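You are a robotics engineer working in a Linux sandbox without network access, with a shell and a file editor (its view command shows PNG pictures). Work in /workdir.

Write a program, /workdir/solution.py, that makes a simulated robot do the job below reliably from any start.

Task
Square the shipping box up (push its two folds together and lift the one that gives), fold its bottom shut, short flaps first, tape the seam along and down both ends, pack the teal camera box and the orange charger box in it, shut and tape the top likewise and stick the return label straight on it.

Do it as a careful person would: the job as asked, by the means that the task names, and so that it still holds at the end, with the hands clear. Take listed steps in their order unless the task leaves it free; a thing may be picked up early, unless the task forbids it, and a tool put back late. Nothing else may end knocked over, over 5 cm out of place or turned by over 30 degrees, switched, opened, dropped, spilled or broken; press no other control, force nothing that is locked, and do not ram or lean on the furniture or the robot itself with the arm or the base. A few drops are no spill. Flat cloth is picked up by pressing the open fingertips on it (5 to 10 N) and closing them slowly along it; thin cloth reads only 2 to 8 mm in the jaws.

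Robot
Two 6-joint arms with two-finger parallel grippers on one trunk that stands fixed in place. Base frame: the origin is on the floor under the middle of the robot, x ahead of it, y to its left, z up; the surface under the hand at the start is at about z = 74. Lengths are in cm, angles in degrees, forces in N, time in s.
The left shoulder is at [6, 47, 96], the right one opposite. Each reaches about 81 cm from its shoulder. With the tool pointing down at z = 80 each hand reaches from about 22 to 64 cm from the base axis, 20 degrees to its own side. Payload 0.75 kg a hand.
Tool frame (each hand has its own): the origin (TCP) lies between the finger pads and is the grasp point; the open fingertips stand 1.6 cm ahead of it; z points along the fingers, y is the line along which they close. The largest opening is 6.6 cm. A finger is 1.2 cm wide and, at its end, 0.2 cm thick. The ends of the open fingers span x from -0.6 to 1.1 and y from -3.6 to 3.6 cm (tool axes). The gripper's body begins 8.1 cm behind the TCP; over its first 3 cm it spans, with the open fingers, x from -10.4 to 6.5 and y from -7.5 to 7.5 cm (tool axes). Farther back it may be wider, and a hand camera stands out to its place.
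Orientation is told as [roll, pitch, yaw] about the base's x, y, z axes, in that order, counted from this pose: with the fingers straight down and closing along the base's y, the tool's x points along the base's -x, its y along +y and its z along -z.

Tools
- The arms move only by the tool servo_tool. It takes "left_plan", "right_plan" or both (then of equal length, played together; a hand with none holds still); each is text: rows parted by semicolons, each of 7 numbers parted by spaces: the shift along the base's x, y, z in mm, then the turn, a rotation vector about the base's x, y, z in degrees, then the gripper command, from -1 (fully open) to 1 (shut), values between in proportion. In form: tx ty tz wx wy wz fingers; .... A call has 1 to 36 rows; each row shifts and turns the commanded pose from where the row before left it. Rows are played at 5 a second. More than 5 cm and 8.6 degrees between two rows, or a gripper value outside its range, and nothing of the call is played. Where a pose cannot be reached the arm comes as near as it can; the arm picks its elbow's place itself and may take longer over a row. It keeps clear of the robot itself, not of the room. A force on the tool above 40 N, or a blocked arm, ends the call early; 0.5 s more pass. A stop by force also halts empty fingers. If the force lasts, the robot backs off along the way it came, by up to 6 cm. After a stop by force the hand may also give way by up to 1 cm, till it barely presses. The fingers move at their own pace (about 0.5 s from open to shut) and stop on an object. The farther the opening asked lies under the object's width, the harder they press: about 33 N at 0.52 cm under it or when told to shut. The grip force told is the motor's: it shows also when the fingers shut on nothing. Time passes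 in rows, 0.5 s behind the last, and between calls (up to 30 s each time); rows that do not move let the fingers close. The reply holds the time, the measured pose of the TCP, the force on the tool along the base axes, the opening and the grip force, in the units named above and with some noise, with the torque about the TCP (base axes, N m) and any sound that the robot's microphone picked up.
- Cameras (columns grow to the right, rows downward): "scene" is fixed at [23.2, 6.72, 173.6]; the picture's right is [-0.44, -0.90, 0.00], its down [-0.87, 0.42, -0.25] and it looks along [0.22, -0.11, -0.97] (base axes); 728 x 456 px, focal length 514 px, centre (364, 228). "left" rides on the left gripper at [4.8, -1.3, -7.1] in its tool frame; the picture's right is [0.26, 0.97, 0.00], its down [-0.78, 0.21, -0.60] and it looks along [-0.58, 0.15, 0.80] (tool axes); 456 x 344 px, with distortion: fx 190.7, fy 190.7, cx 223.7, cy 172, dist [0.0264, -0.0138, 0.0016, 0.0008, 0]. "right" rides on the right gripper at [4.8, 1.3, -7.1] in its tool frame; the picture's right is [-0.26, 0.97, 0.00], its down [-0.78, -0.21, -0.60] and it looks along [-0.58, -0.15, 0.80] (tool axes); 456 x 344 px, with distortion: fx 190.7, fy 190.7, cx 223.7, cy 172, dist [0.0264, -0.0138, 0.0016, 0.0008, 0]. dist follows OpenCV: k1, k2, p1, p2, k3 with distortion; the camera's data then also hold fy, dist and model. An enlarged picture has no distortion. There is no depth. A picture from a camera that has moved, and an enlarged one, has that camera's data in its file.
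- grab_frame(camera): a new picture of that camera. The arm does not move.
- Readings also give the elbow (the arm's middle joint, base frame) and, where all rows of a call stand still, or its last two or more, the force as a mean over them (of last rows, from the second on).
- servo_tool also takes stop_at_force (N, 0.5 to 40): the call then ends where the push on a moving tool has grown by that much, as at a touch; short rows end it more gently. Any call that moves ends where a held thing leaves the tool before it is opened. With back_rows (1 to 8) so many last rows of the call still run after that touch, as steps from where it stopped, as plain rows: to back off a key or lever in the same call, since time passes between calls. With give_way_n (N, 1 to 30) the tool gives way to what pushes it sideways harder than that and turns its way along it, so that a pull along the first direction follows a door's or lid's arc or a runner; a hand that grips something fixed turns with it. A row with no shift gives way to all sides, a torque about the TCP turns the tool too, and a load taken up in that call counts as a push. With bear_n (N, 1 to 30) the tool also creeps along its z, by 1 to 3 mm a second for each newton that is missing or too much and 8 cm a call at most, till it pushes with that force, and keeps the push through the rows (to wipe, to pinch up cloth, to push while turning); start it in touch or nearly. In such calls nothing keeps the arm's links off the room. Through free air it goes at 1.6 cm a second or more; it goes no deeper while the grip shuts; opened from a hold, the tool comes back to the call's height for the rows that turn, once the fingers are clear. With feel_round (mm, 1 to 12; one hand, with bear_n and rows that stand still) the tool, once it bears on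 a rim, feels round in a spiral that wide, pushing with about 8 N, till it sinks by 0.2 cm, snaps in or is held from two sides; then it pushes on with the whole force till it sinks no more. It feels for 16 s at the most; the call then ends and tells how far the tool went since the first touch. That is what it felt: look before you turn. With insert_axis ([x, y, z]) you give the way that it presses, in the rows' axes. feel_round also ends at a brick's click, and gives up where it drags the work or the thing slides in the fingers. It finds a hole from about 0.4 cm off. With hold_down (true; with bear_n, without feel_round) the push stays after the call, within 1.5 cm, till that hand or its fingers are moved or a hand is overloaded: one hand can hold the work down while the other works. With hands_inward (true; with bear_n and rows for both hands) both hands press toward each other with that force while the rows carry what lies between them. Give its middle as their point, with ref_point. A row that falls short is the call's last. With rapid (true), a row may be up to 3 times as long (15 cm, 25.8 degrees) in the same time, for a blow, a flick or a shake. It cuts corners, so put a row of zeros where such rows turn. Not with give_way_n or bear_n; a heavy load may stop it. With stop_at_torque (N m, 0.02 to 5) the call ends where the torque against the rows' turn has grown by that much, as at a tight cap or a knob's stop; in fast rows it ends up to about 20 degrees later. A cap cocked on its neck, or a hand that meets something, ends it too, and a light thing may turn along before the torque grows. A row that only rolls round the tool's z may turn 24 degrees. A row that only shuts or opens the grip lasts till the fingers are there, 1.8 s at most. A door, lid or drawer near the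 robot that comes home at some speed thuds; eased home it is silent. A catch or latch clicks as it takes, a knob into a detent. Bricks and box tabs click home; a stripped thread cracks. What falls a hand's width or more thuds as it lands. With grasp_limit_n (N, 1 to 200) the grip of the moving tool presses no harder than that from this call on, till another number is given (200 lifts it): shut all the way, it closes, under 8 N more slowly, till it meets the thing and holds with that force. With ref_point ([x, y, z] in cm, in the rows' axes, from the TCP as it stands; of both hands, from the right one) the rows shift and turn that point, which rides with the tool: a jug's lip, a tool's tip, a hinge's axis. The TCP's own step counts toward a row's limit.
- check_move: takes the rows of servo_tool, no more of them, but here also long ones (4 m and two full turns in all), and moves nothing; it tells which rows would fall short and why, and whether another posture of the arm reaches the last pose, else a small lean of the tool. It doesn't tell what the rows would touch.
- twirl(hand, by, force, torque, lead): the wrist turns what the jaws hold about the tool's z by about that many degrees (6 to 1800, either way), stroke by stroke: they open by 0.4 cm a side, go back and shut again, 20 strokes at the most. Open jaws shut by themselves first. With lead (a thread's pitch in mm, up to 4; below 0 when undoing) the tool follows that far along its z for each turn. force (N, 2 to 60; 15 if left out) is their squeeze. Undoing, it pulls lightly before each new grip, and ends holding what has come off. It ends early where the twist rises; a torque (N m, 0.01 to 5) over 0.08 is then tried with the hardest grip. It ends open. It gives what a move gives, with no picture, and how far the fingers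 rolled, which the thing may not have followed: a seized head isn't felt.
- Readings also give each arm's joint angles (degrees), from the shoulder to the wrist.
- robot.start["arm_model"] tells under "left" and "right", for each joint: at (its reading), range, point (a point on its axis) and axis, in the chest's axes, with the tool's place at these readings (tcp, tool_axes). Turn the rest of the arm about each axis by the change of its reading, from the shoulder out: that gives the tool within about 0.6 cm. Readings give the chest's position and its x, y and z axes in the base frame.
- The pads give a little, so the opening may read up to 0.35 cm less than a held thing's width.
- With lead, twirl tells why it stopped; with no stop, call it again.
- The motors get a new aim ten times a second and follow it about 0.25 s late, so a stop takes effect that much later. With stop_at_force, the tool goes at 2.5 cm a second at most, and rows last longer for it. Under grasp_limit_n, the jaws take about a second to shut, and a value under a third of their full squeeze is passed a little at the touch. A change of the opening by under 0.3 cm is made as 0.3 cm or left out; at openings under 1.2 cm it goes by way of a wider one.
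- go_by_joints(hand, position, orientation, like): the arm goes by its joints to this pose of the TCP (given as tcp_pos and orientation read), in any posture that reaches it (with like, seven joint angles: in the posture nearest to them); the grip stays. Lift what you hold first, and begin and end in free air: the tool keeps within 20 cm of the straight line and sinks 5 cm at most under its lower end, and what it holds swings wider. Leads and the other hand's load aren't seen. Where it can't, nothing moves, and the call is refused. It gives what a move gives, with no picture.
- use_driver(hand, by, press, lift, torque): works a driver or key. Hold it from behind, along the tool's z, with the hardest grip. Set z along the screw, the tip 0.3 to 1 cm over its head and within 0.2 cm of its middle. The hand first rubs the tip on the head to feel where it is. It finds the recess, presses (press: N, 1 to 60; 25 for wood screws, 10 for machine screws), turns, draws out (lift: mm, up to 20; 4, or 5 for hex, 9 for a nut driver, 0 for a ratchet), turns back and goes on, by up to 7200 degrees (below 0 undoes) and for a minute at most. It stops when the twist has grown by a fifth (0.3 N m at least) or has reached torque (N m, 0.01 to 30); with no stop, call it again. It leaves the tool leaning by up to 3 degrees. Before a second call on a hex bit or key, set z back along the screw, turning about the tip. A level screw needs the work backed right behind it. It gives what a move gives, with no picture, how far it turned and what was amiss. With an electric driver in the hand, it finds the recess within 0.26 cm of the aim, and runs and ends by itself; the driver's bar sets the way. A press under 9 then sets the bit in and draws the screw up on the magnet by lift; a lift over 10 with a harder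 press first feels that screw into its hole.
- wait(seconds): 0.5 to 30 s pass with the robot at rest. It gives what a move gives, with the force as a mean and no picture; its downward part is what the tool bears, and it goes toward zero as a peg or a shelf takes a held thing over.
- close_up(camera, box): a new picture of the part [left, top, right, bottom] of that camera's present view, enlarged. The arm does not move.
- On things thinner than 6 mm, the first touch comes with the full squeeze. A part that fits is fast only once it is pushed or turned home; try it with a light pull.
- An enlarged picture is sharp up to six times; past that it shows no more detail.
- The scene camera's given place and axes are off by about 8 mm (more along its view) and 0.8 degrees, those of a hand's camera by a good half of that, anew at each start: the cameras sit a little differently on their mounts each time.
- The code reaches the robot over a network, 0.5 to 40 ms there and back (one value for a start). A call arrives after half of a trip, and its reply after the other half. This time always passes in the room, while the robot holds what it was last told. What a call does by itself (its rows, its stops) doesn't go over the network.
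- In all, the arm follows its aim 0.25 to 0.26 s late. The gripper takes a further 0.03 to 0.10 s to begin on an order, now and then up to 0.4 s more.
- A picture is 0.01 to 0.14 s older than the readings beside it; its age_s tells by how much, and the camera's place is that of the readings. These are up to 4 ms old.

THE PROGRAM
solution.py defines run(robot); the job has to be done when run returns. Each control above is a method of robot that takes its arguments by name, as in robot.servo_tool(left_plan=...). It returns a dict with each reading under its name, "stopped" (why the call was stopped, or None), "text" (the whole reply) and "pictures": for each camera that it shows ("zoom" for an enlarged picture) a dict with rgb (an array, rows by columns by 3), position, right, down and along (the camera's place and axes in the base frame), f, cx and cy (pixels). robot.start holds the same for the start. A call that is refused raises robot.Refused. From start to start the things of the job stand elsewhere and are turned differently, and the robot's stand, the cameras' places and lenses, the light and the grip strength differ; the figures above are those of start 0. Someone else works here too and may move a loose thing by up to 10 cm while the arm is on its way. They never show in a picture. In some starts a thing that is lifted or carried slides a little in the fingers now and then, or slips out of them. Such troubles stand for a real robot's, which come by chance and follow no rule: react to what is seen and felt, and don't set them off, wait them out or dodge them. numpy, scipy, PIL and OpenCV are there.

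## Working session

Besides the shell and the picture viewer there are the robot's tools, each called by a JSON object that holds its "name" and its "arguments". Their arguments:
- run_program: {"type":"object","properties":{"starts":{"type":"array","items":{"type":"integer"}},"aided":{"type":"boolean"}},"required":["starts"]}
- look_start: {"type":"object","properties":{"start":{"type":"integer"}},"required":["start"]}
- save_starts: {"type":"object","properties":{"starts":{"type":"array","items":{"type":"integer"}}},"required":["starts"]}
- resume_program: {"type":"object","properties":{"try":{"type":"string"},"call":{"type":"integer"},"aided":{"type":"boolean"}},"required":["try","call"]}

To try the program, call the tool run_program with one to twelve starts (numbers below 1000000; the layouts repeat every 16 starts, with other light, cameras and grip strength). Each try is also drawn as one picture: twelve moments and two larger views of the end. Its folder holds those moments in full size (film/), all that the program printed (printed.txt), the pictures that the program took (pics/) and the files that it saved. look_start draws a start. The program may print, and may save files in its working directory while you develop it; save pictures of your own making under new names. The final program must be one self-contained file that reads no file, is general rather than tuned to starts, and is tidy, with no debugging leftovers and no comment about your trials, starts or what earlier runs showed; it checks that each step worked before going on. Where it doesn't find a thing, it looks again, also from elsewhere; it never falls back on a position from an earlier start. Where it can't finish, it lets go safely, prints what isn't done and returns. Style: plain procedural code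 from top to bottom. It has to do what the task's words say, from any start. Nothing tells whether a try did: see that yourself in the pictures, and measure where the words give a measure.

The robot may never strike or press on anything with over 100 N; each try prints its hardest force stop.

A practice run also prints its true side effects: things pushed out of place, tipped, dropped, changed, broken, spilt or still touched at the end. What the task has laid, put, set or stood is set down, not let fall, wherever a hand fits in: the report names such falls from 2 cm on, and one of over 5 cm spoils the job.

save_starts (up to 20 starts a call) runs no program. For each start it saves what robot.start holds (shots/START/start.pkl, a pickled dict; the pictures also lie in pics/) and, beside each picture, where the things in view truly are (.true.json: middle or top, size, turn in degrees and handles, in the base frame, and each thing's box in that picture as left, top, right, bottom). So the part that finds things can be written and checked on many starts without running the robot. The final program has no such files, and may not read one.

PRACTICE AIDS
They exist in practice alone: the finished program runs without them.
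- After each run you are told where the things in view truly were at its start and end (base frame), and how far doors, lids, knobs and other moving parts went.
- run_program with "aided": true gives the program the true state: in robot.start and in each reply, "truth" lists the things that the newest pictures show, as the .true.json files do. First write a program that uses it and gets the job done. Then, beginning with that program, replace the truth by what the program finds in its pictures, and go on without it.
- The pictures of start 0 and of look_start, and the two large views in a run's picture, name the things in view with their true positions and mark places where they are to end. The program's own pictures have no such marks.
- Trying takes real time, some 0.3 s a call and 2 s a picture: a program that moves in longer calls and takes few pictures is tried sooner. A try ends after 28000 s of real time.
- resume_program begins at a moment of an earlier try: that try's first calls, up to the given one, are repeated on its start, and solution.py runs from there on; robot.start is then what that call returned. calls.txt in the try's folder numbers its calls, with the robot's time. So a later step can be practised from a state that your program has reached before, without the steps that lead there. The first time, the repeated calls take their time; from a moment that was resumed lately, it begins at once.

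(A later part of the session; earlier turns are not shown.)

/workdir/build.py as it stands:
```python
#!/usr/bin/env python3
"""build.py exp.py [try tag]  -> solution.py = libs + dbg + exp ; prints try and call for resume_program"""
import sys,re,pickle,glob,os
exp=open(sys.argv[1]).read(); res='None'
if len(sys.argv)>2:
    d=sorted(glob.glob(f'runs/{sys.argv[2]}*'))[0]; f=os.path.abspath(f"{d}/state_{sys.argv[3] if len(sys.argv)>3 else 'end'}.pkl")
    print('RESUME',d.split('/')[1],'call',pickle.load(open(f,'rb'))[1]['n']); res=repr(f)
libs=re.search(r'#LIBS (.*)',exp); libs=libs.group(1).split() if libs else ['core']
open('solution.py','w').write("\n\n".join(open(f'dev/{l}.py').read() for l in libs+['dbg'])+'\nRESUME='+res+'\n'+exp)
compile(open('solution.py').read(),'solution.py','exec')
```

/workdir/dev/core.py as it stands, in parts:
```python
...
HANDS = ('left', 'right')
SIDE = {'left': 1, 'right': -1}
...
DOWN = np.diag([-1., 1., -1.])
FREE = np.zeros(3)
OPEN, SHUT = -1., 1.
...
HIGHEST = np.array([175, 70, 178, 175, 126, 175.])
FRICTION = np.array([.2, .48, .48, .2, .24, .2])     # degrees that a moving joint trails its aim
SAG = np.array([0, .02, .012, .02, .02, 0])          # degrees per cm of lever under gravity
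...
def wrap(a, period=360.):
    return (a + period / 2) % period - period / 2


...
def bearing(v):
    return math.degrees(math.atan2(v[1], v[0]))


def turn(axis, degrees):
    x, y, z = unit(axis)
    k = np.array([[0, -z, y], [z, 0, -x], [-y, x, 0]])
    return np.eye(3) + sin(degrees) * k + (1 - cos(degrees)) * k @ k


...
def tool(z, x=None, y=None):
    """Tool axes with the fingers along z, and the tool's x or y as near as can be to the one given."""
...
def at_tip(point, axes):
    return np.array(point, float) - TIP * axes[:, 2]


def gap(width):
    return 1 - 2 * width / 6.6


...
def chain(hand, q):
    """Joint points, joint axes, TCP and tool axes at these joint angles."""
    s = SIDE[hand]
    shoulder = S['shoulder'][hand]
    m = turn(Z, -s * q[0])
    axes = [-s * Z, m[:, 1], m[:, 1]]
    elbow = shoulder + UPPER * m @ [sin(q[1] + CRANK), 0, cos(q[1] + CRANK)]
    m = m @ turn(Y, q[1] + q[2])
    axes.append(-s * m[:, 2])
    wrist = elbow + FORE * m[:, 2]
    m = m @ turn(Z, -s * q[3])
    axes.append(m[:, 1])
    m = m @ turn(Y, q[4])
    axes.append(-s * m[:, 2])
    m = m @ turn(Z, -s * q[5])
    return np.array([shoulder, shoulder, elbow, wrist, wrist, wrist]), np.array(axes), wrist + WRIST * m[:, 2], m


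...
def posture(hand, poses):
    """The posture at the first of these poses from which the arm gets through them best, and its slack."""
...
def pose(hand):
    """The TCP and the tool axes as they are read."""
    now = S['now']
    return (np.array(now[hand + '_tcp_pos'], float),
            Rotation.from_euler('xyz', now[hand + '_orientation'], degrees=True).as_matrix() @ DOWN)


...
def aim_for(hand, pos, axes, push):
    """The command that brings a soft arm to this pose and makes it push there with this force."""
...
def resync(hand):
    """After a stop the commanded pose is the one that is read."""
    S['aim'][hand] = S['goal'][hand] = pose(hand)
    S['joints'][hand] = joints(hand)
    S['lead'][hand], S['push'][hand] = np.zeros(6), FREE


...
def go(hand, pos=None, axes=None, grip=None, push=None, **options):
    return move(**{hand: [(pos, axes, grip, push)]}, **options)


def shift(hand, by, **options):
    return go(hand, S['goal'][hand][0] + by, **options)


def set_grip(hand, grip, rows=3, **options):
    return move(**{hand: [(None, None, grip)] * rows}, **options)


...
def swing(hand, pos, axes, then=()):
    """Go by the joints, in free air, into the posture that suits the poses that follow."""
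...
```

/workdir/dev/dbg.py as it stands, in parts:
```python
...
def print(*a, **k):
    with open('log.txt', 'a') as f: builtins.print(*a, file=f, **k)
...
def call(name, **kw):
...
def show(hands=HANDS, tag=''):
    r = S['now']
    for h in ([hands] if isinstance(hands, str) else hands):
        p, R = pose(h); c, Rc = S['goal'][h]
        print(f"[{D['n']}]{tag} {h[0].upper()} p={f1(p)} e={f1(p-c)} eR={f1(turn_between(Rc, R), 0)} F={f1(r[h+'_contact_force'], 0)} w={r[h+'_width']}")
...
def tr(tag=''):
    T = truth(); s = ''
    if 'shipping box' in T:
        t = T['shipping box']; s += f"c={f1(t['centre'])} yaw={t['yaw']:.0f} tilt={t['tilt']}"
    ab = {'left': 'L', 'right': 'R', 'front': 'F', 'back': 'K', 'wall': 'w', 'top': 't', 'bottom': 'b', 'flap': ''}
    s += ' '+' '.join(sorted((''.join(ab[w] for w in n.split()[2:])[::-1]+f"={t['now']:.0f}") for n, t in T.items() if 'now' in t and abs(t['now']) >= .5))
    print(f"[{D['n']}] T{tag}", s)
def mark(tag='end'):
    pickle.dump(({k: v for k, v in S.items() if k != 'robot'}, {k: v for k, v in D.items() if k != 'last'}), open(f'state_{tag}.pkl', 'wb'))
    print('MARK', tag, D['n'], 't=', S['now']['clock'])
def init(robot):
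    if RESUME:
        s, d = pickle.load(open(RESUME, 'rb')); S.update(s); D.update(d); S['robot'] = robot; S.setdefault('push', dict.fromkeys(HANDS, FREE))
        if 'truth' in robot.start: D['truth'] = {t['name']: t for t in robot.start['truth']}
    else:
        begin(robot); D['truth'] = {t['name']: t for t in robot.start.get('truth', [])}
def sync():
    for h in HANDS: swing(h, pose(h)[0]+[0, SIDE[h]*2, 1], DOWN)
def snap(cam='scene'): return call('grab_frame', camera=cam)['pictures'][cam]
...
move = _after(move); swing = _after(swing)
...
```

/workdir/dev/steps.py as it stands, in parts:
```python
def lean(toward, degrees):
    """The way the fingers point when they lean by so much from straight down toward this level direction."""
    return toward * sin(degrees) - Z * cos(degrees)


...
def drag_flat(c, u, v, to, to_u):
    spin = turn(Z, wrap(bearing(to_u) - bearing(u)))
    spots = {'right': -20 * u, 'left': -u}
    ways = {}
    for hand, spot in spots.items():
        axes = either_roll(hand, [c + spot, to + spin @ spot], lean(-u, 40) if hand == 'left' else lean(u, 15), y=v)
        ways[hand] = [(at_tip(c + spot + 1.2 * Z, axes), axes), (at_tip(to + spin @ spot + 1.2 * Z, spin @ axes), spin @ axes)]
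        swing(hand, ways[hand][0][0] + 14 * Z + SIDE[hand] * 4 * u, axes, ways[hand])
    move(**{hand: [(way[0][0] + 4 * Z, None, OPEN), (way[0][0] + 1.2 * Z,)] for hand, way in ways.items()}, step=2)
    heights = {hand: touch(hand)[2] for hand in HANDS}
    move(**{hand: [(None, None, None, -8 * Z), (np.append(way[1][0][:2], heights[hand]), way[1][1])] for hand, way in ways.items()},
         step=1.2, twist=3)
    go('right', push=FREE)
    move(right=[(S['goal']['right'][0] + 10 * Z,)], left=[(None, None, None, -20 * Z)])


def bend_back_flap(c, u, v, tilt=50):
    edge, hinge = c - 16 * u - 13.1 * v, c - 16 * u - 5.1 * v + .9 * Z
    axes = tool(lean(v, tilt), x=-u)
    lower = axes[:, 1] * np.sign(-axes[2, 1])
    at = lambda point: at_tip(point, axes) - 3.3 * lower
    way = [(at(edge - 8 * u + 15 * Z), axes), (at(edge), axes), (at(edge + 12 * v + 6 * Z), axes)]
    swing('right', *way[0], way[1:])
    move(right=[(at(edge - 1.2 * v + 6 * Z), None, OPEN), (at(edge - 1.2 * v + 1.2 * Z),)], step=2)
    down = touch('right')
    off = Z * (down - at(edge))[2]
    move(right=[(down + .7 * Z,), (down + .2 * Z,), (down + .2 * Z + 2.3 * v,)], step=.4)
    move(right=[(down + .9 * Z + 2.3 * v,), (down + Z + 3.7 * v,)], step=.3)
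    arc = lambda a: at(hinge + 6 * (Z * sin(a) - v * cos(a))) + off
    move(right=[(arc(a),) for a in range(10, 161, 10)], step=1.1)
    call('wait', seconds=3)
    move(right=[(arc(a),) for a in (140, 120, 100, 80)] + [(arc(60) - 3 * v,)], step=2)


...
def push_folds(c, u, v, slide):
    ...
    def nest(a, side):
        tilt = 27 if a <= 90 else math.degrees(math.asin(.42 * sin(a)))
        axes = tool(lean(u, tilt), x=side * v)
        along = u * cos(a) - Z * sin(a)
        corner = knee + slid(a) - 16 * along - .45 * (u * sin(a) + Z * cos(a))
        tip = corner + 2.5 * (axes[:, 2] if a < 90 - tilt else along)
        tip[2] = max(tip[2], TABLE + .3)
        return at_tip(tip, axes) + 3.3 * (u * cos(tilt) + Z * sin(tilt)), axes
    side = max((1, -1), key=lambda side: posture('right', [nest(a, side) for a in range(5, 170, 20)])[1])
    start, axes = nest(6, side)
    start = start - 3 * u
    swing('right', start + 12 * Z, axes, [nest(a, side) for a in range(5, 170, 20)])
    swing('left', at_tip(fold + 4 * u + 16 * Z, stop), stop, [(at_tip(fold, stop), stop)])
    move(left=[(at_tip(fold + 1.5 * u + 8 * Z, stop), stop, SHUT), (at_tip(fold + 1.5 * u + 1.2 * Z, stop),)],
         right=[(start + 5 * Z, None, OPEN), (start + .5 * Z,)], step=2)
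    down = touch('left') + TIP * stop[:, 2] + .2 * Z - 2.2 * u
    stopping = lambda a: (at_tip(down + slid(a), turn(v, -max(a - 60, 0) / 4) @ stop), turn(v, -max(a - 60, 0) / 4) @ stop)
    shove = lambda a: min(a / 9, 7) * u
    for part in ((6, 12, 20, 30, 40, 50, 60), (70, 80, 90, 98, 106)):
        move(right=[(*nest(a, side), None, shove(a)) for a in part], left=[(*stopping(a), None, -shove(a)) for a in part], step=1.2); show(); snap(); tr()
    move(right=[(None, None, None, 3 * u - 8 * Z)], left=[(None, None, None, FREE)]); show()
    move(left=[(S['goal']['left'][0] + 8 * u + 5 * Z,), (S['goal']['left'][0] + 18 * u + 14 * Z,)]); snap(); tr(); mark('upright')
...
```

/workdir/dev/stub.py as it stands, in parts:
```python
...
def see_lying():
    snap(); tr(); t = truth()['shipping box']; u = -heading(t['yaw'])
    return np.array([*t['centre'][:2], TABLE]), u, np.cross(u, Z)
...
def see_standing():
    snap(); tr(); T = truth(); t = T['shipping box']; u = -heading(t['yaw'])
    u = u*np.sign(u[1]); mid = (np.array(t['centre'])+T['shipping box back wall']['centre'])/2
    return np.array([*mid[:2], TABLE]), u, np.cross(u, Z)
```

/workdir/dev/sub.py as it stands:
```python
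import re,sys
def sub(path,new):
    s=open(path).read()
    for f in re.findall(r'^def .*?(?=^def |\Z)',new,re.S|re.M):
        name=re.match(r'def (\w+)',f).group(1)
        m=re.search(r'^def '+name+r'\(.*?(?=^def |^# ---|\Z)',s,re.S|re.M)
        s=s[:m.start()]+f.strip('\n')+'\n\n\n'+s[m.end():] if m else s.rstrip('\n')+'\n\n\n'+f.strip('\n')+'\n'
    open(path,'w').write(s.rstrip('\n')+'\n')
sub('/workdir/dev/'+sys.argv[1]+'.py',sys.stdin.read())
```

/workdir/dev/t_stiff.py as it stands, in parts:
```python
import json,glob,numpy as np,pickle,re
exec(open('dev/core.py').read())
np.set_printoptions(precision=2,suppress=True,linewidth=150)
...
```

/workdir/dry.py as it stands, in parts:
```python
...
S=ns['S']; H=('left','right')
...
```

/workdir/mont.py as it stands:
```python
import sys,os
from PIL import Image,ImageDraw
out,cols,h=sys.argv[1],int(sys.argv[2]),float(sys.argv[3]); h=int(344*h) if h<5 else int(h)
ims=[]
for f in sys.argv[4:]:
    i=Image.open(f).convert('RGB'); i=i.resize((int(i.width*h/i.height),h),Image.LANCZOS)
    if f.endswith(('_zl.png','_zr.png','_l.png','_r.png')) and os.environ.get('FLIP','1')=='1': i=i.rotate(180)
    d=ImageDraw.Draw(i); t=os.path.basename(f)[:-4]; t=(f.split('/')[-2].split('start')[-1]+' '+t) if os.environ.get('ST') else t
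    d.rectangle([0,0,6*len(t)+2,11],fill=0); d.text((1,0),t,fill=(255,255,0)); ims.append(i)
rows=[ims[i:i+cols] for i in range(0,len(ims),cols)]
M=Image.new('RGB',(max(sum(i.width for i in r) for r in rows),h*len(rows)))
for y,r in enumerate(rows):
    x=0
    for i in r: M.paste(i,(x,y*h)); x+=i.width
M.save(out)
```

View /workdir/start0/pics/000_scene.png

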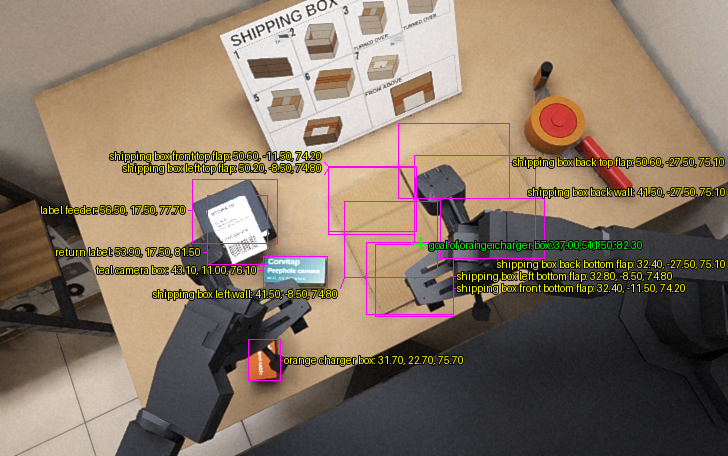

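```bash
cd /workdir && ./l 040 160 && ls runs/040_start3 | grep -v state_ | tr '\n' ' ' && ./m 040 3 0.62
```

```text
== 040_start3
[66] T c=43.8 -1.9 74.2 yaw=-88 tilt=0 bK=-88 tF=1 wK=166 wL=14 wR=14
  touch left 6 43.32 11.78 76.00 8 -7 -6
[76] L p=45.1 7.3 77.4 e=1.6 0.7 1.2 eR=-1 -1 1 F=-9 16 12 w=0.0
[76] R p=44.9 -21.4 88.8 e=0.4 -0.5 0.1 eR=-0 0 -1 F=1 -6 -4 w=6.6
[77] T c=45.2 -4.1 74.2 yaw=-89 tilt=0 bK=-89 tF=1 wK=126 wL=54 wR=54
[78] L p=45.1 5.2 76.2 e=1.5 1.4 0.2 eR=0 0 2 F=1 11 3 w=0.0
[78] R p=45.3 -14.2 91.3 e=1.1 -1.0 1.1 eR=1 -1 -1 F=-10 -17 8 w=6.61
[79] T c=45.9 -8.9 74.2 yaw=-87 tilt=0 bK=-89 tF=1 wK=75 wL=105 wR=105
[80] L p=45.1 5.3 76.0 e=1.5 1.5 0.1 eR=-0 -0 2 F=2 5 3 w=0.0
[80] R p=45.3 -14.1 91.3 e=1.1 -0.8 1.0 eR=1 -1 -1 F=1 -6 18 w=6.6
[82] T c=45.4 -9.0 74.3 yaw=-85 tilt=2 bF=2 bK=-88 tF=1 wK=68 wL=112 wR=112
MARK upright 82 t= 103.0
[83] R p=43.8 -8.4 87.9 e=-0.2 0.1 -0.1 eR=0 -0 -0 F=-9 -8 2 w=6.57
[84] T c=45.4 -9.0 74.2 yaw=-85 tilt=1 bF=1 bK=-88 tF=1 wK=48 wL=132 wR=132
[86] T c=45.3 -9.0 74.2 yaw=-85 tilt=0 bF=1 bK=-88 tF=0 wK=47 wL=133 wR=133
[88] T c=45.1 -9.5 74.2 yaw=-85 tilt=0 bF=1 bK=-88 tF=0 wK=87 wL=93 wR=93
[90] T c=45.1 -9.5 74.2 yaw=-85 tilt=0 bF=1 bK=-88 wK=93 wL=87 wR=87
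MARK square 90 t= 133.9
[94] L p=44.5 4.0 83.2 e=1.2 1.0 0.4 eR=-1 0 2 F=-8 20 5 w=6.6
[94] R p=46.8 -24.0 83.0 e=1.3 -1.9 0.2 eR=1 1 -4 F=-4 -15 4 w=6.54
[95] T c=45.4 -9.0 74.4 yaw=-83 tilt=1 bF=1 bK=-88 tF=0 wK=92 wL=88 wR=88
[96] L p=37.6 4.1 90.3 e=-0.0 -0.6 0.9 eR=-1 -1 0 F=-8 7 4 w=6.59
[96] R p=39.3 -19.7 89.6 e=-0.5 0.8 0.2 eR=1 -1 2 F=-11 -7 2 w=6.57
[97] T c=39.5 1.2 76.8 yaw=-86 tilt=14 bF=1 bK=-89 tF=0 wK=141 wL=39 wR=39
[98] L p=37.6 4.1 88.7 e=-0.0 -0.6 0.8 eR=-1 -1 0 F=-2 5 6 w=6.58
[98] R p=39.4 -19.6 88.0 e=-0.4 0.9 0.2 eR=1 -1 1 F=2 -3 4 w=6.56
[99] T c=39.4 3.0 76.9 yaw=-86 tilt=14 bF=1 bK=-89 tF=0 wK=151 wL=29 wR=29
[101] T c=39.4 2.6 74.2 yaw=-86 tilt=0 bF=1 bK=-89 tF=0 wK=134 wL=46 wR=46
MARK stood 101 t= 151.0
calls.txt data.jsonl film film.png log.txt p066_s.json p066_s.png p077_s.json p077_s.png p079_s.json p079_s.png p082_s.json p082_s.png p084_s.json p084_s.png p086_s.json p086_s.png p088_s.json p088_s.png p090_s.json p090_s.png p095_s.json p095_s.png p097_s.json p097_s.png p099_s.json p099_s.png p101_s.json p101_s.png pics printed.txt solution.py 
```

```bash
cd /workdir && ./m 040 2 0.95 'p09[0579]_s'
```

```text
(no output)
```

View /workdir/pics/m.png

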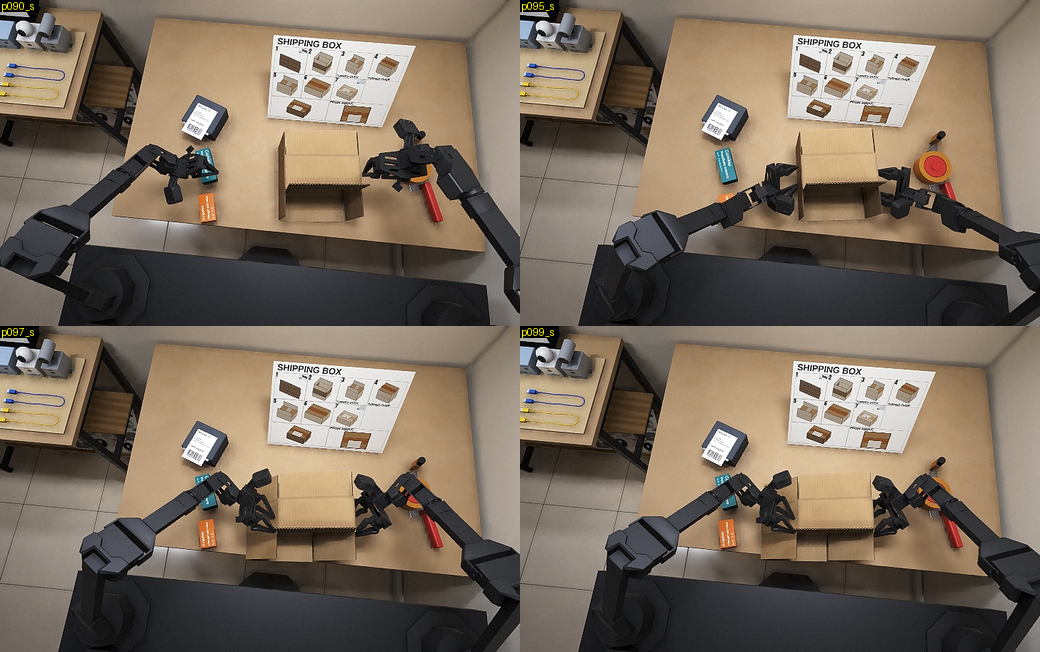

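```bash
cd /workdir && python3 dev/sub.py steps <<'E'
def stand_up(c, u, v, to, to_u):
    """Pinch the right short flap of the lying box and roll the box onto its far end."""
    spin = wrap(bearing(to_u) - bearing(u))
    axes = tool(lean(v, 68), x=-Z)
    hold, heel = c - 10.8 * u - 10.2 * v + 11 * Z, c + 13.1 * v

    def rolled(a, up=0.):
        m = turn(Z, spin * a / 90) @ turn(u, a)
        return heel + (to - 8 * np.cross(to_u, Z) - heel) * a / 90 + up * Z + m @ (hold - heel), m @ axes
    way = [rolled(a, 1.) for a in range(0, 91, 10)]
    swing('right', hold - 6 * axes[:, 2] + 12 * Z - 3 * u, axes, way)
    move(right=[(hold - 5 * axes[:, 2], None, OPEN), (hold,)], step=2)
    set_grip('right', SHUT, 4); show('right'); snap(); tr()
    move(right=way[:5], step=1.5, twist=4); snap(); tr()
    move(right=way[5:], step=1.5, twist=4); snap(); tr()
    move(right=[rolled(90, -.2)], step=.4); show('right'); snap(); tr()
    set_grip('right', gap(4))
    shift('right', -6 * way[-1][1][:, 2] + Z)
E
cat > dev/e21.py <<'E'
#LIBS core stub steps
def exp(robot):
    init(robot); c,u,v=see_lying()
    stand_up(c,u,v,np.array([39,-6,74.]),Y); print(see_standing()); mark('stood')
E
python3 build.py dev/e21.py 040 square && python3 dry.py 3 | grep -v tips
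```

```text
RESUME 040_start3 call 90
  !![102] right LIMIT (1, None)
(array([38., -8., 74.]), array([0., 1., 0.]), array([1., 0., 0.]))
MARK stood 102 t= 15.499999999999986

dry t= 15
```

```bash
cd /workdir && python3 - <<'E'
s=open('dev/steps.py').read()
s=s.replace("    shift('right', -6 * way[-1][1][:, 2] + Z)\n","    go('right', S['goal']['right'][0] + 6 * Z, tool(lean(to_u, 10), x=-X))\n")
open('dev/steps.py','w').write(s)
E
python3 build.py dev/e21.py 040 square && python3 dry.py 3 | grep -v tips
```

```text
RESUME 040_start3 call 90
(array([38., -8., 74.]), array([0., 1., 0.]), array([1., 0., 0.]))
MARK stood 102 t= 15.899999999999984

dry t= 16
```

{"name": "resume_program", "arguments": {"try": "040_start3", "call": 90, "aided": true}}

```text
start 3: the program ran to its end; ended at 152 s after 14 calls; force stops 0; side effects: none; picture: runs/041_start3/film.png
truly, at the start (base frame, cm): shipping box middle [41.5, 0.0, 74.2], turned -70.0 degrees; teal camera box middle [47.2, 26.9, 76.1], turned -158.0 degrees; shipping box inside top [37.3, -1.5, 82.3], turned -70.0 degrees; orange charger box middle [33.0, 24.6, 75.7], turned 14.0 degrees; return label middle [61.4, 30.5, 81.5], turned -112.0 degrees; shipping box left bottom flap middle [32.3, -0.1, 74.8], turned to 0.0 degrees (shut 90.0, open 0.0); shipping box front bottom flap middle [32.9, -3.1, 74.2], turned to 0.0 degrees (shut 90.0, open 0.0); shipping box left wall middle [40.5, 2.8, 74.8], turned to 2.0 degrees (shut 90.0, open 0.0); shipping box back bottom flap middle [38.3, -18.2, 75.1], turned to 0.0 degrees (shut 90.0, open 0.0); shipping box back wall middle [46.9, -15.1, 75.1], turned to 178.0 degrees (shut 90.0, open 0.0); shipping box left top flap middle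 [48.7, 5.8, 74.8], turned to 0.0 degrees (shut 90.0, open 0.0); shipping box front top flap middle [50.1, 3.0, 74.2], turned to 0.0 degrees (shut 90.0, open 0.0); shipping box back top flap middle [55.5, -12.0, 75.1], turned to 0.0 degrees (shut 90.0, open 0.0); label feeder middle [63.8, 29.5, 77.7], turned -112.0 degrees
truly, at the end (base frame, cm): shipping box middle [46.9, -11.8, 74.2], turned -113.0 degrees; teal camera box middle [47.1, 27.0, 76.1], turned -159.0 degrees; shipping box inside top [42.9, -10.1, 82.3], turned -113.0 degrees; orange charger box middle [33.0, 24.6, 75.7], turned 14.0 degrees; return label middle [61.4, 30.5, 81.5], turned -112.0 degrees; shipping box back bottom flap middle [34.6, -19.2, 87.8], turned to -35.3 degrees (shut 90.0, open 0.0); shipping box back wall middle [42.3, -22.6, 85.5], turned to 136.9 degrees (shut 90.0, open 0.0); shipping box back top flap middle [50.7, -26.2, 85.5], turned to 0.0 degrees (shut 90.0, open 0.0); shipping box left wall middle [49.0, -7.0, 80.0], turned to 43.1 degrees (shut 90.0, open 0.0); shipping box right bottom flap middle [32.2, -23.9, 79.7], turned to 0.3 degrees (shut 90.0, open 0.0); shipping box left bottom flap middle [41.0, -3.5, 80.0], turned to 0.0 degrees (shut 90.0, open 0.0); label feeder middle [63.8, 29.5, 77.7], turned -112.0 degrees; shipping box left top flap middle [57.1, -10.4, 80.0], turned to -0.0 degrees (shut 90.0, open 0.0); shipping box front bottom flap middle [38.6, -8.2, 74.3], turned to 1.2 degrees (shut 90.0, open 0.0); shipping box front top flap middle [55.3, -15.5, 74.2], turned to 0.5 degrees (shut 90.0, open 0.0); red tape gun middle [49.7, -45.2, 76.9], turned 17.0 degrees
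truly, parts that move: shipping box left bottom flap turns from 90 (shut) to 0 (open) degrees: 0 at the start, 0 to 0 on the way, 0 at the end; shipping box front bottom flap turns from 90 (shut) to 0 (open) degrees: 0 at the start, 0 to 1.8 on the way, 1.2 at the end; shipping box left wall turns from 90 (shut) to 0 (open) degrees: 2 at the start, 2 to 132.7 on the way, 43.1 at the end; shipping box back bottom flap turns from 90 (shut) to 0 (open) degrees: 0 at the start, -88.6 to 0 on the way, -35.3 at the end; shipping box back wall turns from 90 (shut) to 0 (open) degrees: 178 at the start, 47.3 to 178 on the way, 136.9 at the end; shipping box left top flap turns from 90 (shut) to 0 (open) degrees: 0 at the start, 0 to 0 on the way, -0 at the end; shipping box front top flap turns from 90 (shut) to 0 (open) degrees: 0 at the start, 0 to 0.7 on the way, 0.5 at the end; shipping box back top flap turns from 90 (shut) to 0 (open) degrees: 0 at the start, 0 to 0 on the way, 0 at the end
```

```bash
cd /workdir && ./l 041 160 && ./m 041 3 0.62
```

```text
== 041_start3
[91] T c=45.1 -9.5 74.2 yaw=-85 tilt=0 bF=1 bK=-88 wK=93 wL=87 wR=87
[94] R p=36.0 -20.9 85.2 e=0.1 0.2 0.2 eR=0 -0 0 F=-3 -3 6 w=0.0
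[95] T c=47.0 -11.9 74.2 yaw=-113 tilt=0 bF=1 bK=-19 tF=0 wK=152 wL=28 wR=28
[97] T c=46.9 -11.8 74.2 yaw=-113 tilt=0 bF=1 bK=-35 tF=0 wK=137 wL=43 wR=43
[99] T c=46.9 -11.8 74.2 yaw=-113 tilt=0 bF=1 bK=-35 tF=0 wK=137 wL=43 wR=43
[100] R p=42.0 -17.0 97.0 e=0.0 -0.2 -0.1 eR=-0 0 -0 F=2 2 4 w=0.0
[101] T c=46.9 -11.8 74.2 yaw=-113 tilt=0 bF=1 bK=-35 tF=0 wK=137 wL=43 wR=43
[104] T c=46.9 -11.8 74.2 yaw=-113 tilt=0 bF=1 bK=-35 tF=0 wK=137 wL=43 wR=43
(array([ 44.6, -17.2,  74. ]), array([ 0.39,  0.92, -0.  ]), array([ 0.92, -0.39,  0.  ]))
MARK stood 104 t= 152.0
```

View /workdir/pics/m.png

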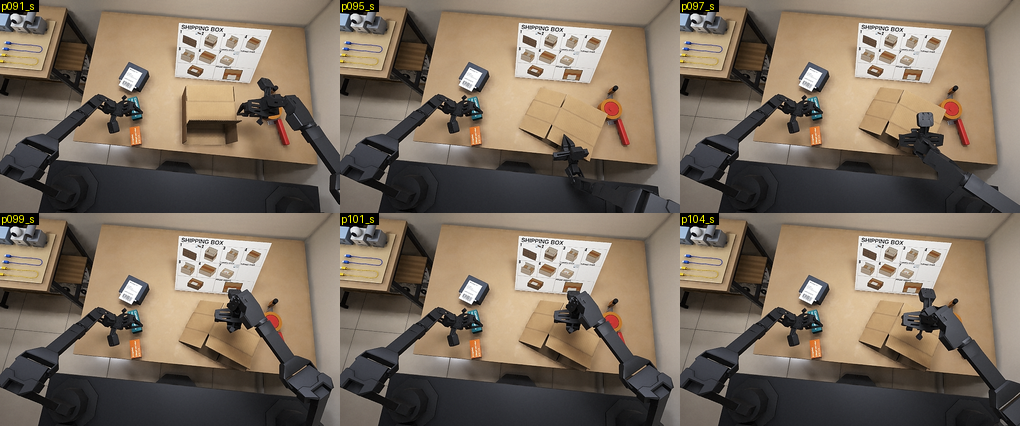

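```bash
cd /workdir && tail -15 runs/041_start3/calls.txt | cut -c1-150; ls runs/041_start3/film; python3 - <<'E'
import json
for l in open('runs/041_start3/data.jsonl'):
    d=json.loads(l); r=d['r']
    if d['n']<96: print(d['n'],d['name'],r['clock'],r['right_tcp_pos'],r['right_orientation'],r['right_contact_force'],r['right_joint angles'], [round(x,1) for x in d['goal']['right'][0]])
E
python3 mont.py pics/m.png 3 0.6 $(ls runs/041_start3/film/* | head -6)
```

```text
90 134.0 s grab_frame
91 134.0 s grab_frame
92 137.0 s go_by_joints
93 139.5 s servo_tool
94 141.3 s servo_tool
95 141.3 s grab_frame
96 144.5 s servo_tool
97 144.5 s grab_frame
98 148.1 s servo_tool
99 148.1 s grab_frame
100 149.2 s servo_tool
101 149.3 s grab_frame
102 150.6 s servo_tool
103 152.0 s servo_tool
104 152.0 s grab_frame
00_80s.png
01_87s.png
02_97s.png
03_103s.png
04_130s.png
05_134s.png
06_141s.png
07_141s.png
08_144s.png
09_148s.png
10_152s.png
11_152s.png
92 go_by_joints 137.0 [30.77, -24.67, 99.26] [-1.2, -67.9, 5.5] [3.3, 8.5, -2.1] [73.3, -12.4, 0.0, 143.7, -85.7, 60.3, 125.5] [44.6, -23.7, 97.8]
93 servo_tool 139.5 [35.87, -21.03, 85.2] [1.1, -68.1, 3.9] [-3.4, -4.8, 4.7] [64.9, 23.5, 0.0, 138.1, -112.1, 59.9, 162.1] [35.9, -21.1, 85.0]
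94 servo_tool 141.3 [36.0, -20.94, 85.16] [1.2, -68.2, 3.9] [-2.8, -3.0, 5.7] [64.7, 23.7, 0.0, 137.9, -112.4, 59.9, 162.1] [35.9, -21.1, 85.0]
```

View /workdir/pics/m.png

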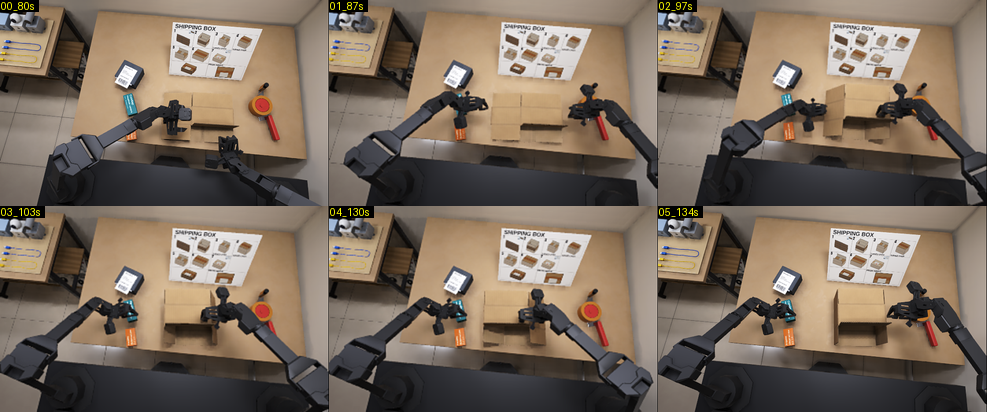

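```bash
cd /workdir && cat dev/sub.py && python3 - <<'E'
s=open('dev/core.py').read()
s=s.replace("FRICTION = np","HOME = np.array([15., -19., 102.])                   # shoulder and elbow angles of an arm held high at its side\nFRICTION = np")
open('dev/core.py','w').write(s)
E
python3 dev/sub.py core <<'E'
def glide(**targets):
    """Take the arms to these joint angles, each joint turning evenly."""
    ways = {hand: [chain(hand, S['joints'][hand] + (q - S['joints'][hand]) * k / 6)[2:] for k in range(1, 7)]
            for hand, q in targets.items() if np.abs(q - S['joints'][hand]).max() > 1}
    if ways:
        move(**ways, step=4.5, twist=8)


def park(*hands):
    glide(**{hand: np.append(HOME, S['joints'][hand][3:]) for hand in hands})


def swing(hand, q):
    """Let the robot take the arm to these joint angles, also where the wrist has to flip."""
    S['joints'][hand], S['lead'][hand] = q, np.zeros(6)
    goal = chain(hand, q)[2:]
    aim = aim_for(hand, *goal, FREE)
    reply = call('go_by_joints', hand=hand, position=aim[0].tolist(), like=np.insert(q, 2, 0).tolist(),
                 orientation=Rotation.from_matrix(aim[1] @ DOWN).as_euler('xyz', degrees=True).tolist())
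    S['aim'][hand], S['goal'][hand] = aim, goal
    if reply['stopped']:
        resync(hand)
    return reply


def ready(**ways):
    """By way of the high place at their sides, bring hands to the first of these poses, in the posture that suits the rest."""
    postures = {hand: posture(hand, way)[0] for hand, way in ways.items()}
    park(*ways)
    for hand, q in postures.items():
        swing(hand, np.append(HOME, q[3:]))
    glide(**postures)
E
python3 - <<'E'
import re
s=open('/workdir/dev/dbg.py').read()
s=s.replace("    for h in HANDS: swing(h, pose(h)[0]+[0, SIDE[h]*2, 1], DOWN)","    park(*HANDS)")
open('/workdir/dev/dbg.py','w').write(s)
s=open('/workdir/dev/steps.py').read()
s=s.replace("""        swing(hand, ways[hand][0][0] + 14 * Z + SIDE[hand] * 4 * u, axes, ways[hand])
""","""    ready(**{hand: [(way[0][0] + 12 * Z, way[0][1]), *way] for hand, way in ways.items()})
""")
s=s.replace("    swing('right', *way[0], way[1:])\n","    ready(right=way)\n")
s=s.replace("""    swing('right', start + 12 * Z, axes, [nest(a, side) for a in range(5, 170, 20)])
    swing('left', at_tip(fold + 4 * u + 16 * Z, stop), stop, [(at_tip(fold, stop), stop)])
""","""    ready(right=[(start + 12 * Z, axes)] + [nest(a, side) for a in range(5, 170, 20)],
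          left=[(at_tip(fold + 4 * u + 16 * Z, stop), stop), (at_tip(fold, stop), stop)])
""")
s=s.replace("    swing('right', hold - 6 * axes[:, 2] + 12 * Z - 3 * u, axes, way)\n    move(right=[(hold - 5 * axes[:, 2], None, OPEN), (hold,)], step=2)",
"    ready(right=[(hold - 7 * axes[:, 2] + 6 * Z - 12 * u, axes), (hold - 6 * axes[:, 2], axes), *way]); snap(); tr()\n    move(right=[(hold - 6 * axes[:, 2], None, OPEN), (hold,)], step=2); snap(); tr()")
open('/workdir/dev/steps.py','w').write(s)
exec(open('/workdir/dev/core.py').read())
S['shoulder']={'right':np.array([6,-47,96.])}
print(chain('right',np.array([15,-19,102,0,90,0.])))
E
python3 build.py dev/e21.py 040 square && python3 dry.py 3 | grep -v tips
```

```text
import re,sys
def sub(path,new):
    s=open(path).read()
    for f in re.findall(r'^def .*?(?=^def |\Z)',new,re.S|re.M):
        name=re.match(r'def (\w+)',f).group(1)
        m=re.search(r'^def '+name+r'\(.*?(?=^def |^# ---|\Z)',s,re.S|re.M)
        s=s[:m.start()]+f.strip('\n')+'\n\n\n'+s[m.end():] if m else s.rstrip('\n')+'\n\n\n'+f.strip('\n')+'\n'
    open(path,'w').write(s.rstrip('\n')+'\n')
sub('/workdir/dev/'+sys.argv[1]+'.py',sys.stdin.read())
(array([[  6.        , -47.        ,  96.        ],
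       [  6.        , -47.        ,  96.        ],
       [  2.0059024 , -48.07021523, 126.30419193],
       [ 30.76768124, -40.36351981, 129.96027223],
       [ 30.76768124, -40.36351981, 129.96027223],
       [ 30.76768124, -40.36351981, 129.96027223]]), array([[ 0.        ,  0.        ,  1.        ],
       [-0.25881905,  0.96592583,  0.        ],
       [-0.25881905,  0.96592583,  0.        ],
       [ 0.95872596,  0.25688985,  0.12186934],
       [-0.25881905,  0.96592583,  0.        ],
       [ 0.11771675,  0.03154211, -0.99254615]]), array([ 33.12201617, -39.73267767, 110.1093492 ]), array([[-0.95872596, -0.25881905,  0.11771675],
       [-0.25688985,  0.96592583,  0.03154211],
       [-0.12186934,  0.        , -0.99254615]]))
RESUME 040_start3 call 90
(array([38., -8., 74.]), array([0., 1., 0.]), array([1., 0., 0.]))
MARK stood 106 t= 21.29999999999997

dry t= 21
```

{"name": "resume_program", "arguments": {"try": "040_start3", "call": 90, "aided": true}}

```text
start 3: the program ran to its end; ended at 158 s after 18 calls; force stops 0; side effects: none; picture: runs/042_start3/film.png
truly, at the start (base frame, cm): shipping box middle [41.5, 0.0, 74.2], turned -70.0 degrees; teal camera box middle [47.2, 26.9, 76.1], turned -158.0 degrees; shipping box inside top [37.3, -1.5, 82.3], turned -70.0 degrees; orange charger box middle [33.0, 24.6, 75.7], turned 14.0 degrees; return label middle [61.4, 30.5, 81.5], turned -112.0 degrees; shipping box left bottom flap middle [32.3, -0.1, 74.8], turned to 0.0 degrees (shut 90.0, open 0.0); shipping box front bottom flap middle [32.9, -3.1, 74.2], turned to 0.0 degrees (shut 90.0, open 0.0); shipping box left wall middle [40.5, 2.8, 74.8], turned to 2.0 degrees (shut 90.0, open 0.0); shipping box back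 bottom flap middle [38.3, -18.2, 75.1], turned to 0.0 degrees (shut 90.0, open 0.0); shipping box back wall middle [46.9, -15.1, 75.1], turned to 178.0 degrees (shut 90.0, open 0.0); shipping box left top flap middle [48.7, 5.8, 74.8], turned to 0.0 degrees (shut 90.0, open 0.0); shipping box front top flap middle [50.1, 3.0, 74.2], turned to 0.0 degrees (shut 90.0, open 0.0); shipping box back top flap middle [55.5, -12.0, 75.1], turned to 0.0 degrees (shut 90.0, open 0.0); label feeder middle [63.8, 29.5, 77.7], turned -112.0 degrees
truly, at the end (base frame, cm): shipping box middle [42.0, -2.2, 74.2], turned -90.0 degrees; teal camera box middle [47.1, 27.0, 76.1], turned -159.0 degrees; shipping box inside top [37.5, -2.2, 82.3], turned -90.0 degrees; orange charger box middle [33.0, 24.6, 75.7], turned 14.0 degrees; return label middle [61.4, 30.5, 81.5], turned -112.0 degrees; shipping box back bottom flap middle [36.8, -10.5, 92.3], turned to -89.2 degrees (shut 90.0, open 0.0); shipping box back wall middle [41.9, -10.6, 88.2], turned to 121.5 degrees (shut 90.0, open 0.0); shipping box back top flap middle [51.1, -10.6, 88.2], turned to 0.0 degrees (shut 90.0, open 0.0); shipping box left wall middle [42.0, 4.8, 81.3], turned to 58.5 degrees (shut 90.0, open 0.0); shipping box left bottom flap middle [33.3, 4.8, 81.3], turned to 0.0 degrees (shut 90.0, open 0.0); shipping box left top flap middle [50.8, 4.7, 81.3], turned to -0.0 degrees (shut 90.0, open 0.0); shipping box right wall middle [41.9, -17.6, 81.1], turned to 58.5 degrees (shut 90.0, open 0.0); shipping box right top flap middle [50.6, -17.6, 81.1], turned to 0.0 degrees (shut 90.0, open 0.0); shipping box right bottom flap middle [33.2, -17.5, 81.1], turned to -0.0 degrees (shut 90.0, open 0.0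); label feeder middle [63.8, 29.5, 77.7], turned -112.0 degrees; shipping box front bottom flap middle [32.9, -2.2, 74.2], turned to 1.0 degrees (shut 90.0, open 0.0)
truly, parts that move: shipping box left bottom flap turns from 90 (shut) to 0 (open) degrees: 0 at the start, 0 to 0 on the way, 0 at the end; shipping box front bottom flap turns from 90 (shut) to 0 (open) degrees: 0 at the start, 0 to 4.4 on the way, 1 at the end; shipping box left wall turns from 90 (shut) to 0 (open) degrees: 2 at the start, 2 to 87 on the way, 58.5 at the end; shipping box back bottom flap turns from 90 (shut) to 0 (open) degrees: 0 at the start, -129.9 to 0 on the way, -89.2 at the end; shipping box back wall turns from 90 (shut) to 0 (open) degrees: 178 at the start, 93 to 178 on the way, 121.5 at the end; shipping box left top flap turns from 90 (shut) to 0 (open) degrees: 0 at the start, 0 to 0 on the way, -0 at the end; shipping box front top flap turns from 90 (shut) to 0 (open) degrees: 0 at the start, 0 to 0.5 on the way, 0.5 at the end; shipping box back top flap turns from 90 (shut) to 0 (open) degrees: 0 at the start, 0 to 0 on the way, 0 at the end
```

```bash
cd /workdir && ./l 042 160 && ./m 042 3 0.62
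```

```text
== 042_start3
[91] T c=45.1 -9.5 74.2 yaw=-85 tilt=0 bF=1 bK=-88 wK=93 wL=87 wR=87
[95] T c=45.1 -9.5 74.2 yaw=-85 tilt=0 bF=1 bK=-88 wK=93 wL=87 wR=87
[97] T c=45.3 -9.6 74.2 yaw=-83 tilt=0 bF=1 bK=-88 tF=0 wK=98 wL=82 wR=82
[98] R p=35.9 -21.0 85.0 e=0.1 0.1 0.0 eR=0 -0 -0 F=-3 -5 4 w=0.0
[99] T c=45.3 -9.6 74.2 yaw=-83 tilt=0 bF=1 bK=-88 tF=0 wK=98 wL=82 wR=82
[101] T c=45.3 -9.6 74.2 yaw=-83 tilt=0 bF=1 bK=-88 wK=98 wL=82 wR=82
[103] T c=45.3 -9.6 74.6 yaw=-83 tilt=4 bF=4 bK=-117 wK=102 wL=78 wR=78
[104] R p=42.3 -17.4 97.2 e=0.3 -0.6 0.1 eR=-0 -0 -0 F=4 -0 7 w=0.0
[105] T c=42.1 -5.5 74.2 yaw=-90 tilt=0 bK=-129 tF=0 wK=116 wL=64 wR=64
[108] T c=42.0 -2.2 74.2 yaw=-90 tilt=0 bF=1 bK=-89 wK=122 wL=58 wR=58
(array([41.95, -6.4 , 74.  ]), array([-0.,  1., -0.]), array([ 1.,  0., -0.]))
MARK stood 108 t= 158.2
```

View /workdir/pics/m.png

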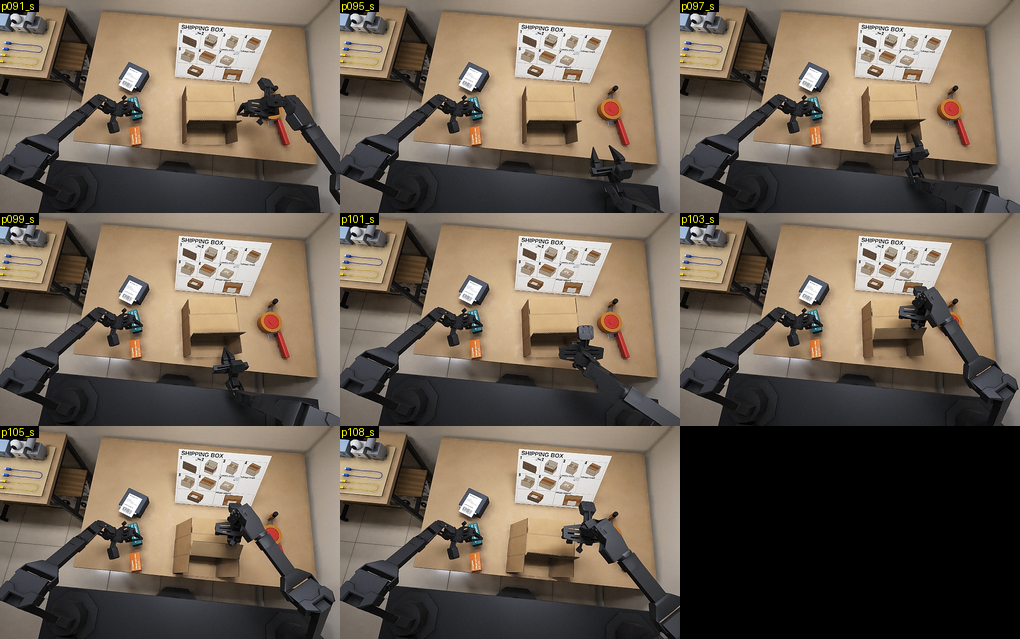

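```bash
cd /workdir && cat > crop <<'E'
#!/usr/bin/env python3
"""crop RUN l,t,r,b scale cols names..."""
import sys,glob,cv2,numpy as np
d=sorted(glob.glob(f'/workdir/runs/{sys.argv[1]}*'))[0]; l,t,r,b=map(int,sys.argv[2].split(',')); s=float(sys.argv[3]); c=int(sys.argv[4]); ims=[]
for n in sys.argv[5:]:
    for f in sorted(glob.glob(f'{d}/p{n}*.png')):
        im=cv2.resize(cv2.imread(f)[t:b,l:r],None,fx=s,fy=s,interpolation=cv2.INTER_CUBIC); cv2.putText(im,f.split('/')[-1][:-4],(2,12),0,.45,(0,255,255),1); ims.append(im)
while len(ims)%c: ims.append(0*ims[0])
cv2.imwrite('/workdir/pics/m.png',np.vstack([np.hstack(ims[i:i+c]) for i in range(0,len(ims),c)]))
E
chmod +x crop; ./crop 042 380,180,600,440 1.9 3 095 097 099
```

```text
(no output)
```

View /workdir/pics/m.png

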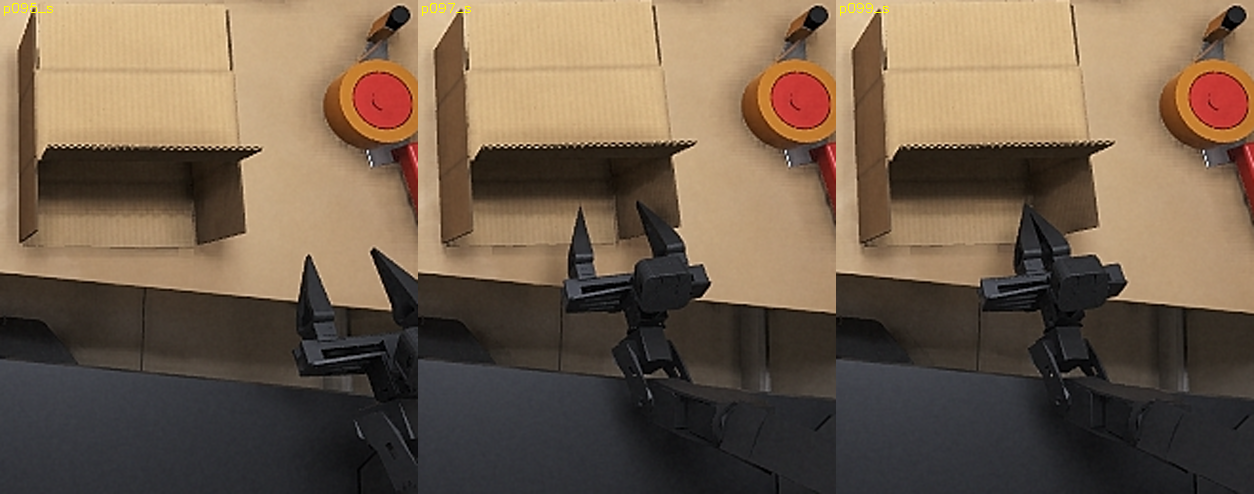

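```bash
cd /workdir && cat > dev/ov.py <<'E'
import sys,json,glob,cv2,numpy as np
exec(open('/workdir/dev/core.py').read())
d=sorted(glob.glob(f'/workdir/runs/{sys.argv[1]}*'))[0]; f=glob.glob(f'{d}/p{sys.argv[2]}*.json')[0]
J=json.load(open(f)); im=cv2.imread(f[:-5]+'.png'); k=3; im=cv2.resize(im,None,fx=k,fy=k,interpolation=cv2.INTER_CUBIC)
def pr(P):
    q=np.array(P,float)-J['position']; z=q@J['along']; return (int(k*(q@J['right']/z*J['f']+J['cx'])),int(k*(q@J['down']/z*J['f']+J['cy'])))
S['now']=J['now']
for h in HANDS:
    p,R=pose(h); w=J['now'][h+'_width']/2
    for s in (1,-1): cv2.circle(im,pr(p+R@[0,s*w,1.6]),4,(0,255,0),1); cv2.line(im,pr(p+R@[0,s*w,1.6]),pr(p+R@[0,s*w,-8]),(0,255,0),1)
    cv2.line(im,pr(p),pr(p-20*R[:,2]),(0,255,255),1)
for t in J['truth']:
    if 'centre' in t: cv2.circle(im,pr(t['centre']),3,(255,0,255),-1); print(t['name'],t['centre'],t.get('size'),t.get('now'))
l,t,r,b=[k*int(x) for x in sys.argv[3].split(',')] if len(sys.argv)>3 else (0,0,9999,9999)
cv2.imwrite('/workdir/pics/m.png',im[t:b,l:r])
E
python3 dev/ov.py 042 097 340,150,620,440
```

```text
shipping box [45.3, -9.6, 74.2] [22.0, 10.1, 0.4] None
teal camera box [47.1, 27.0, 76.1] [11.5, 5.0, 4.2] None
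orange charger box [33.0, 24.6, 75.7] [9.0, 5.0, 3.4] None
return label [61.4, 30.5, 81.5] [7.6, 11.4, 0.0] None
shipping box right bottom flap [38.1, -22.9, 82.2] None -0.4
shipping box back bottom flap [40.4, -12.4, 94.5] None -88.4
shipping box right wall [46.8, -21.8, 82.3] None 81.9
shipping box back wall [45.6, -11.8, 90.4] None 98.1
shipping box front bottom flap [36.3, -10.7, 74.3] None 1.2
shipping box left bottom flap [35.5, -0.6, 82.3] None 0.0
shipping box right top flap [55.4, -20.8, 82.2] None 0.0
shipping box left wall [44.2, 0.4, 82.3] None 81.9
shipping box back top flap [54.7, -10.7, 90.4] None 0.0
shipping box left top flap [52.8, 1.4, 82.3] None -0.0
shipping box front top flap [54.4, -8.5, 74.2] None 0.5
```

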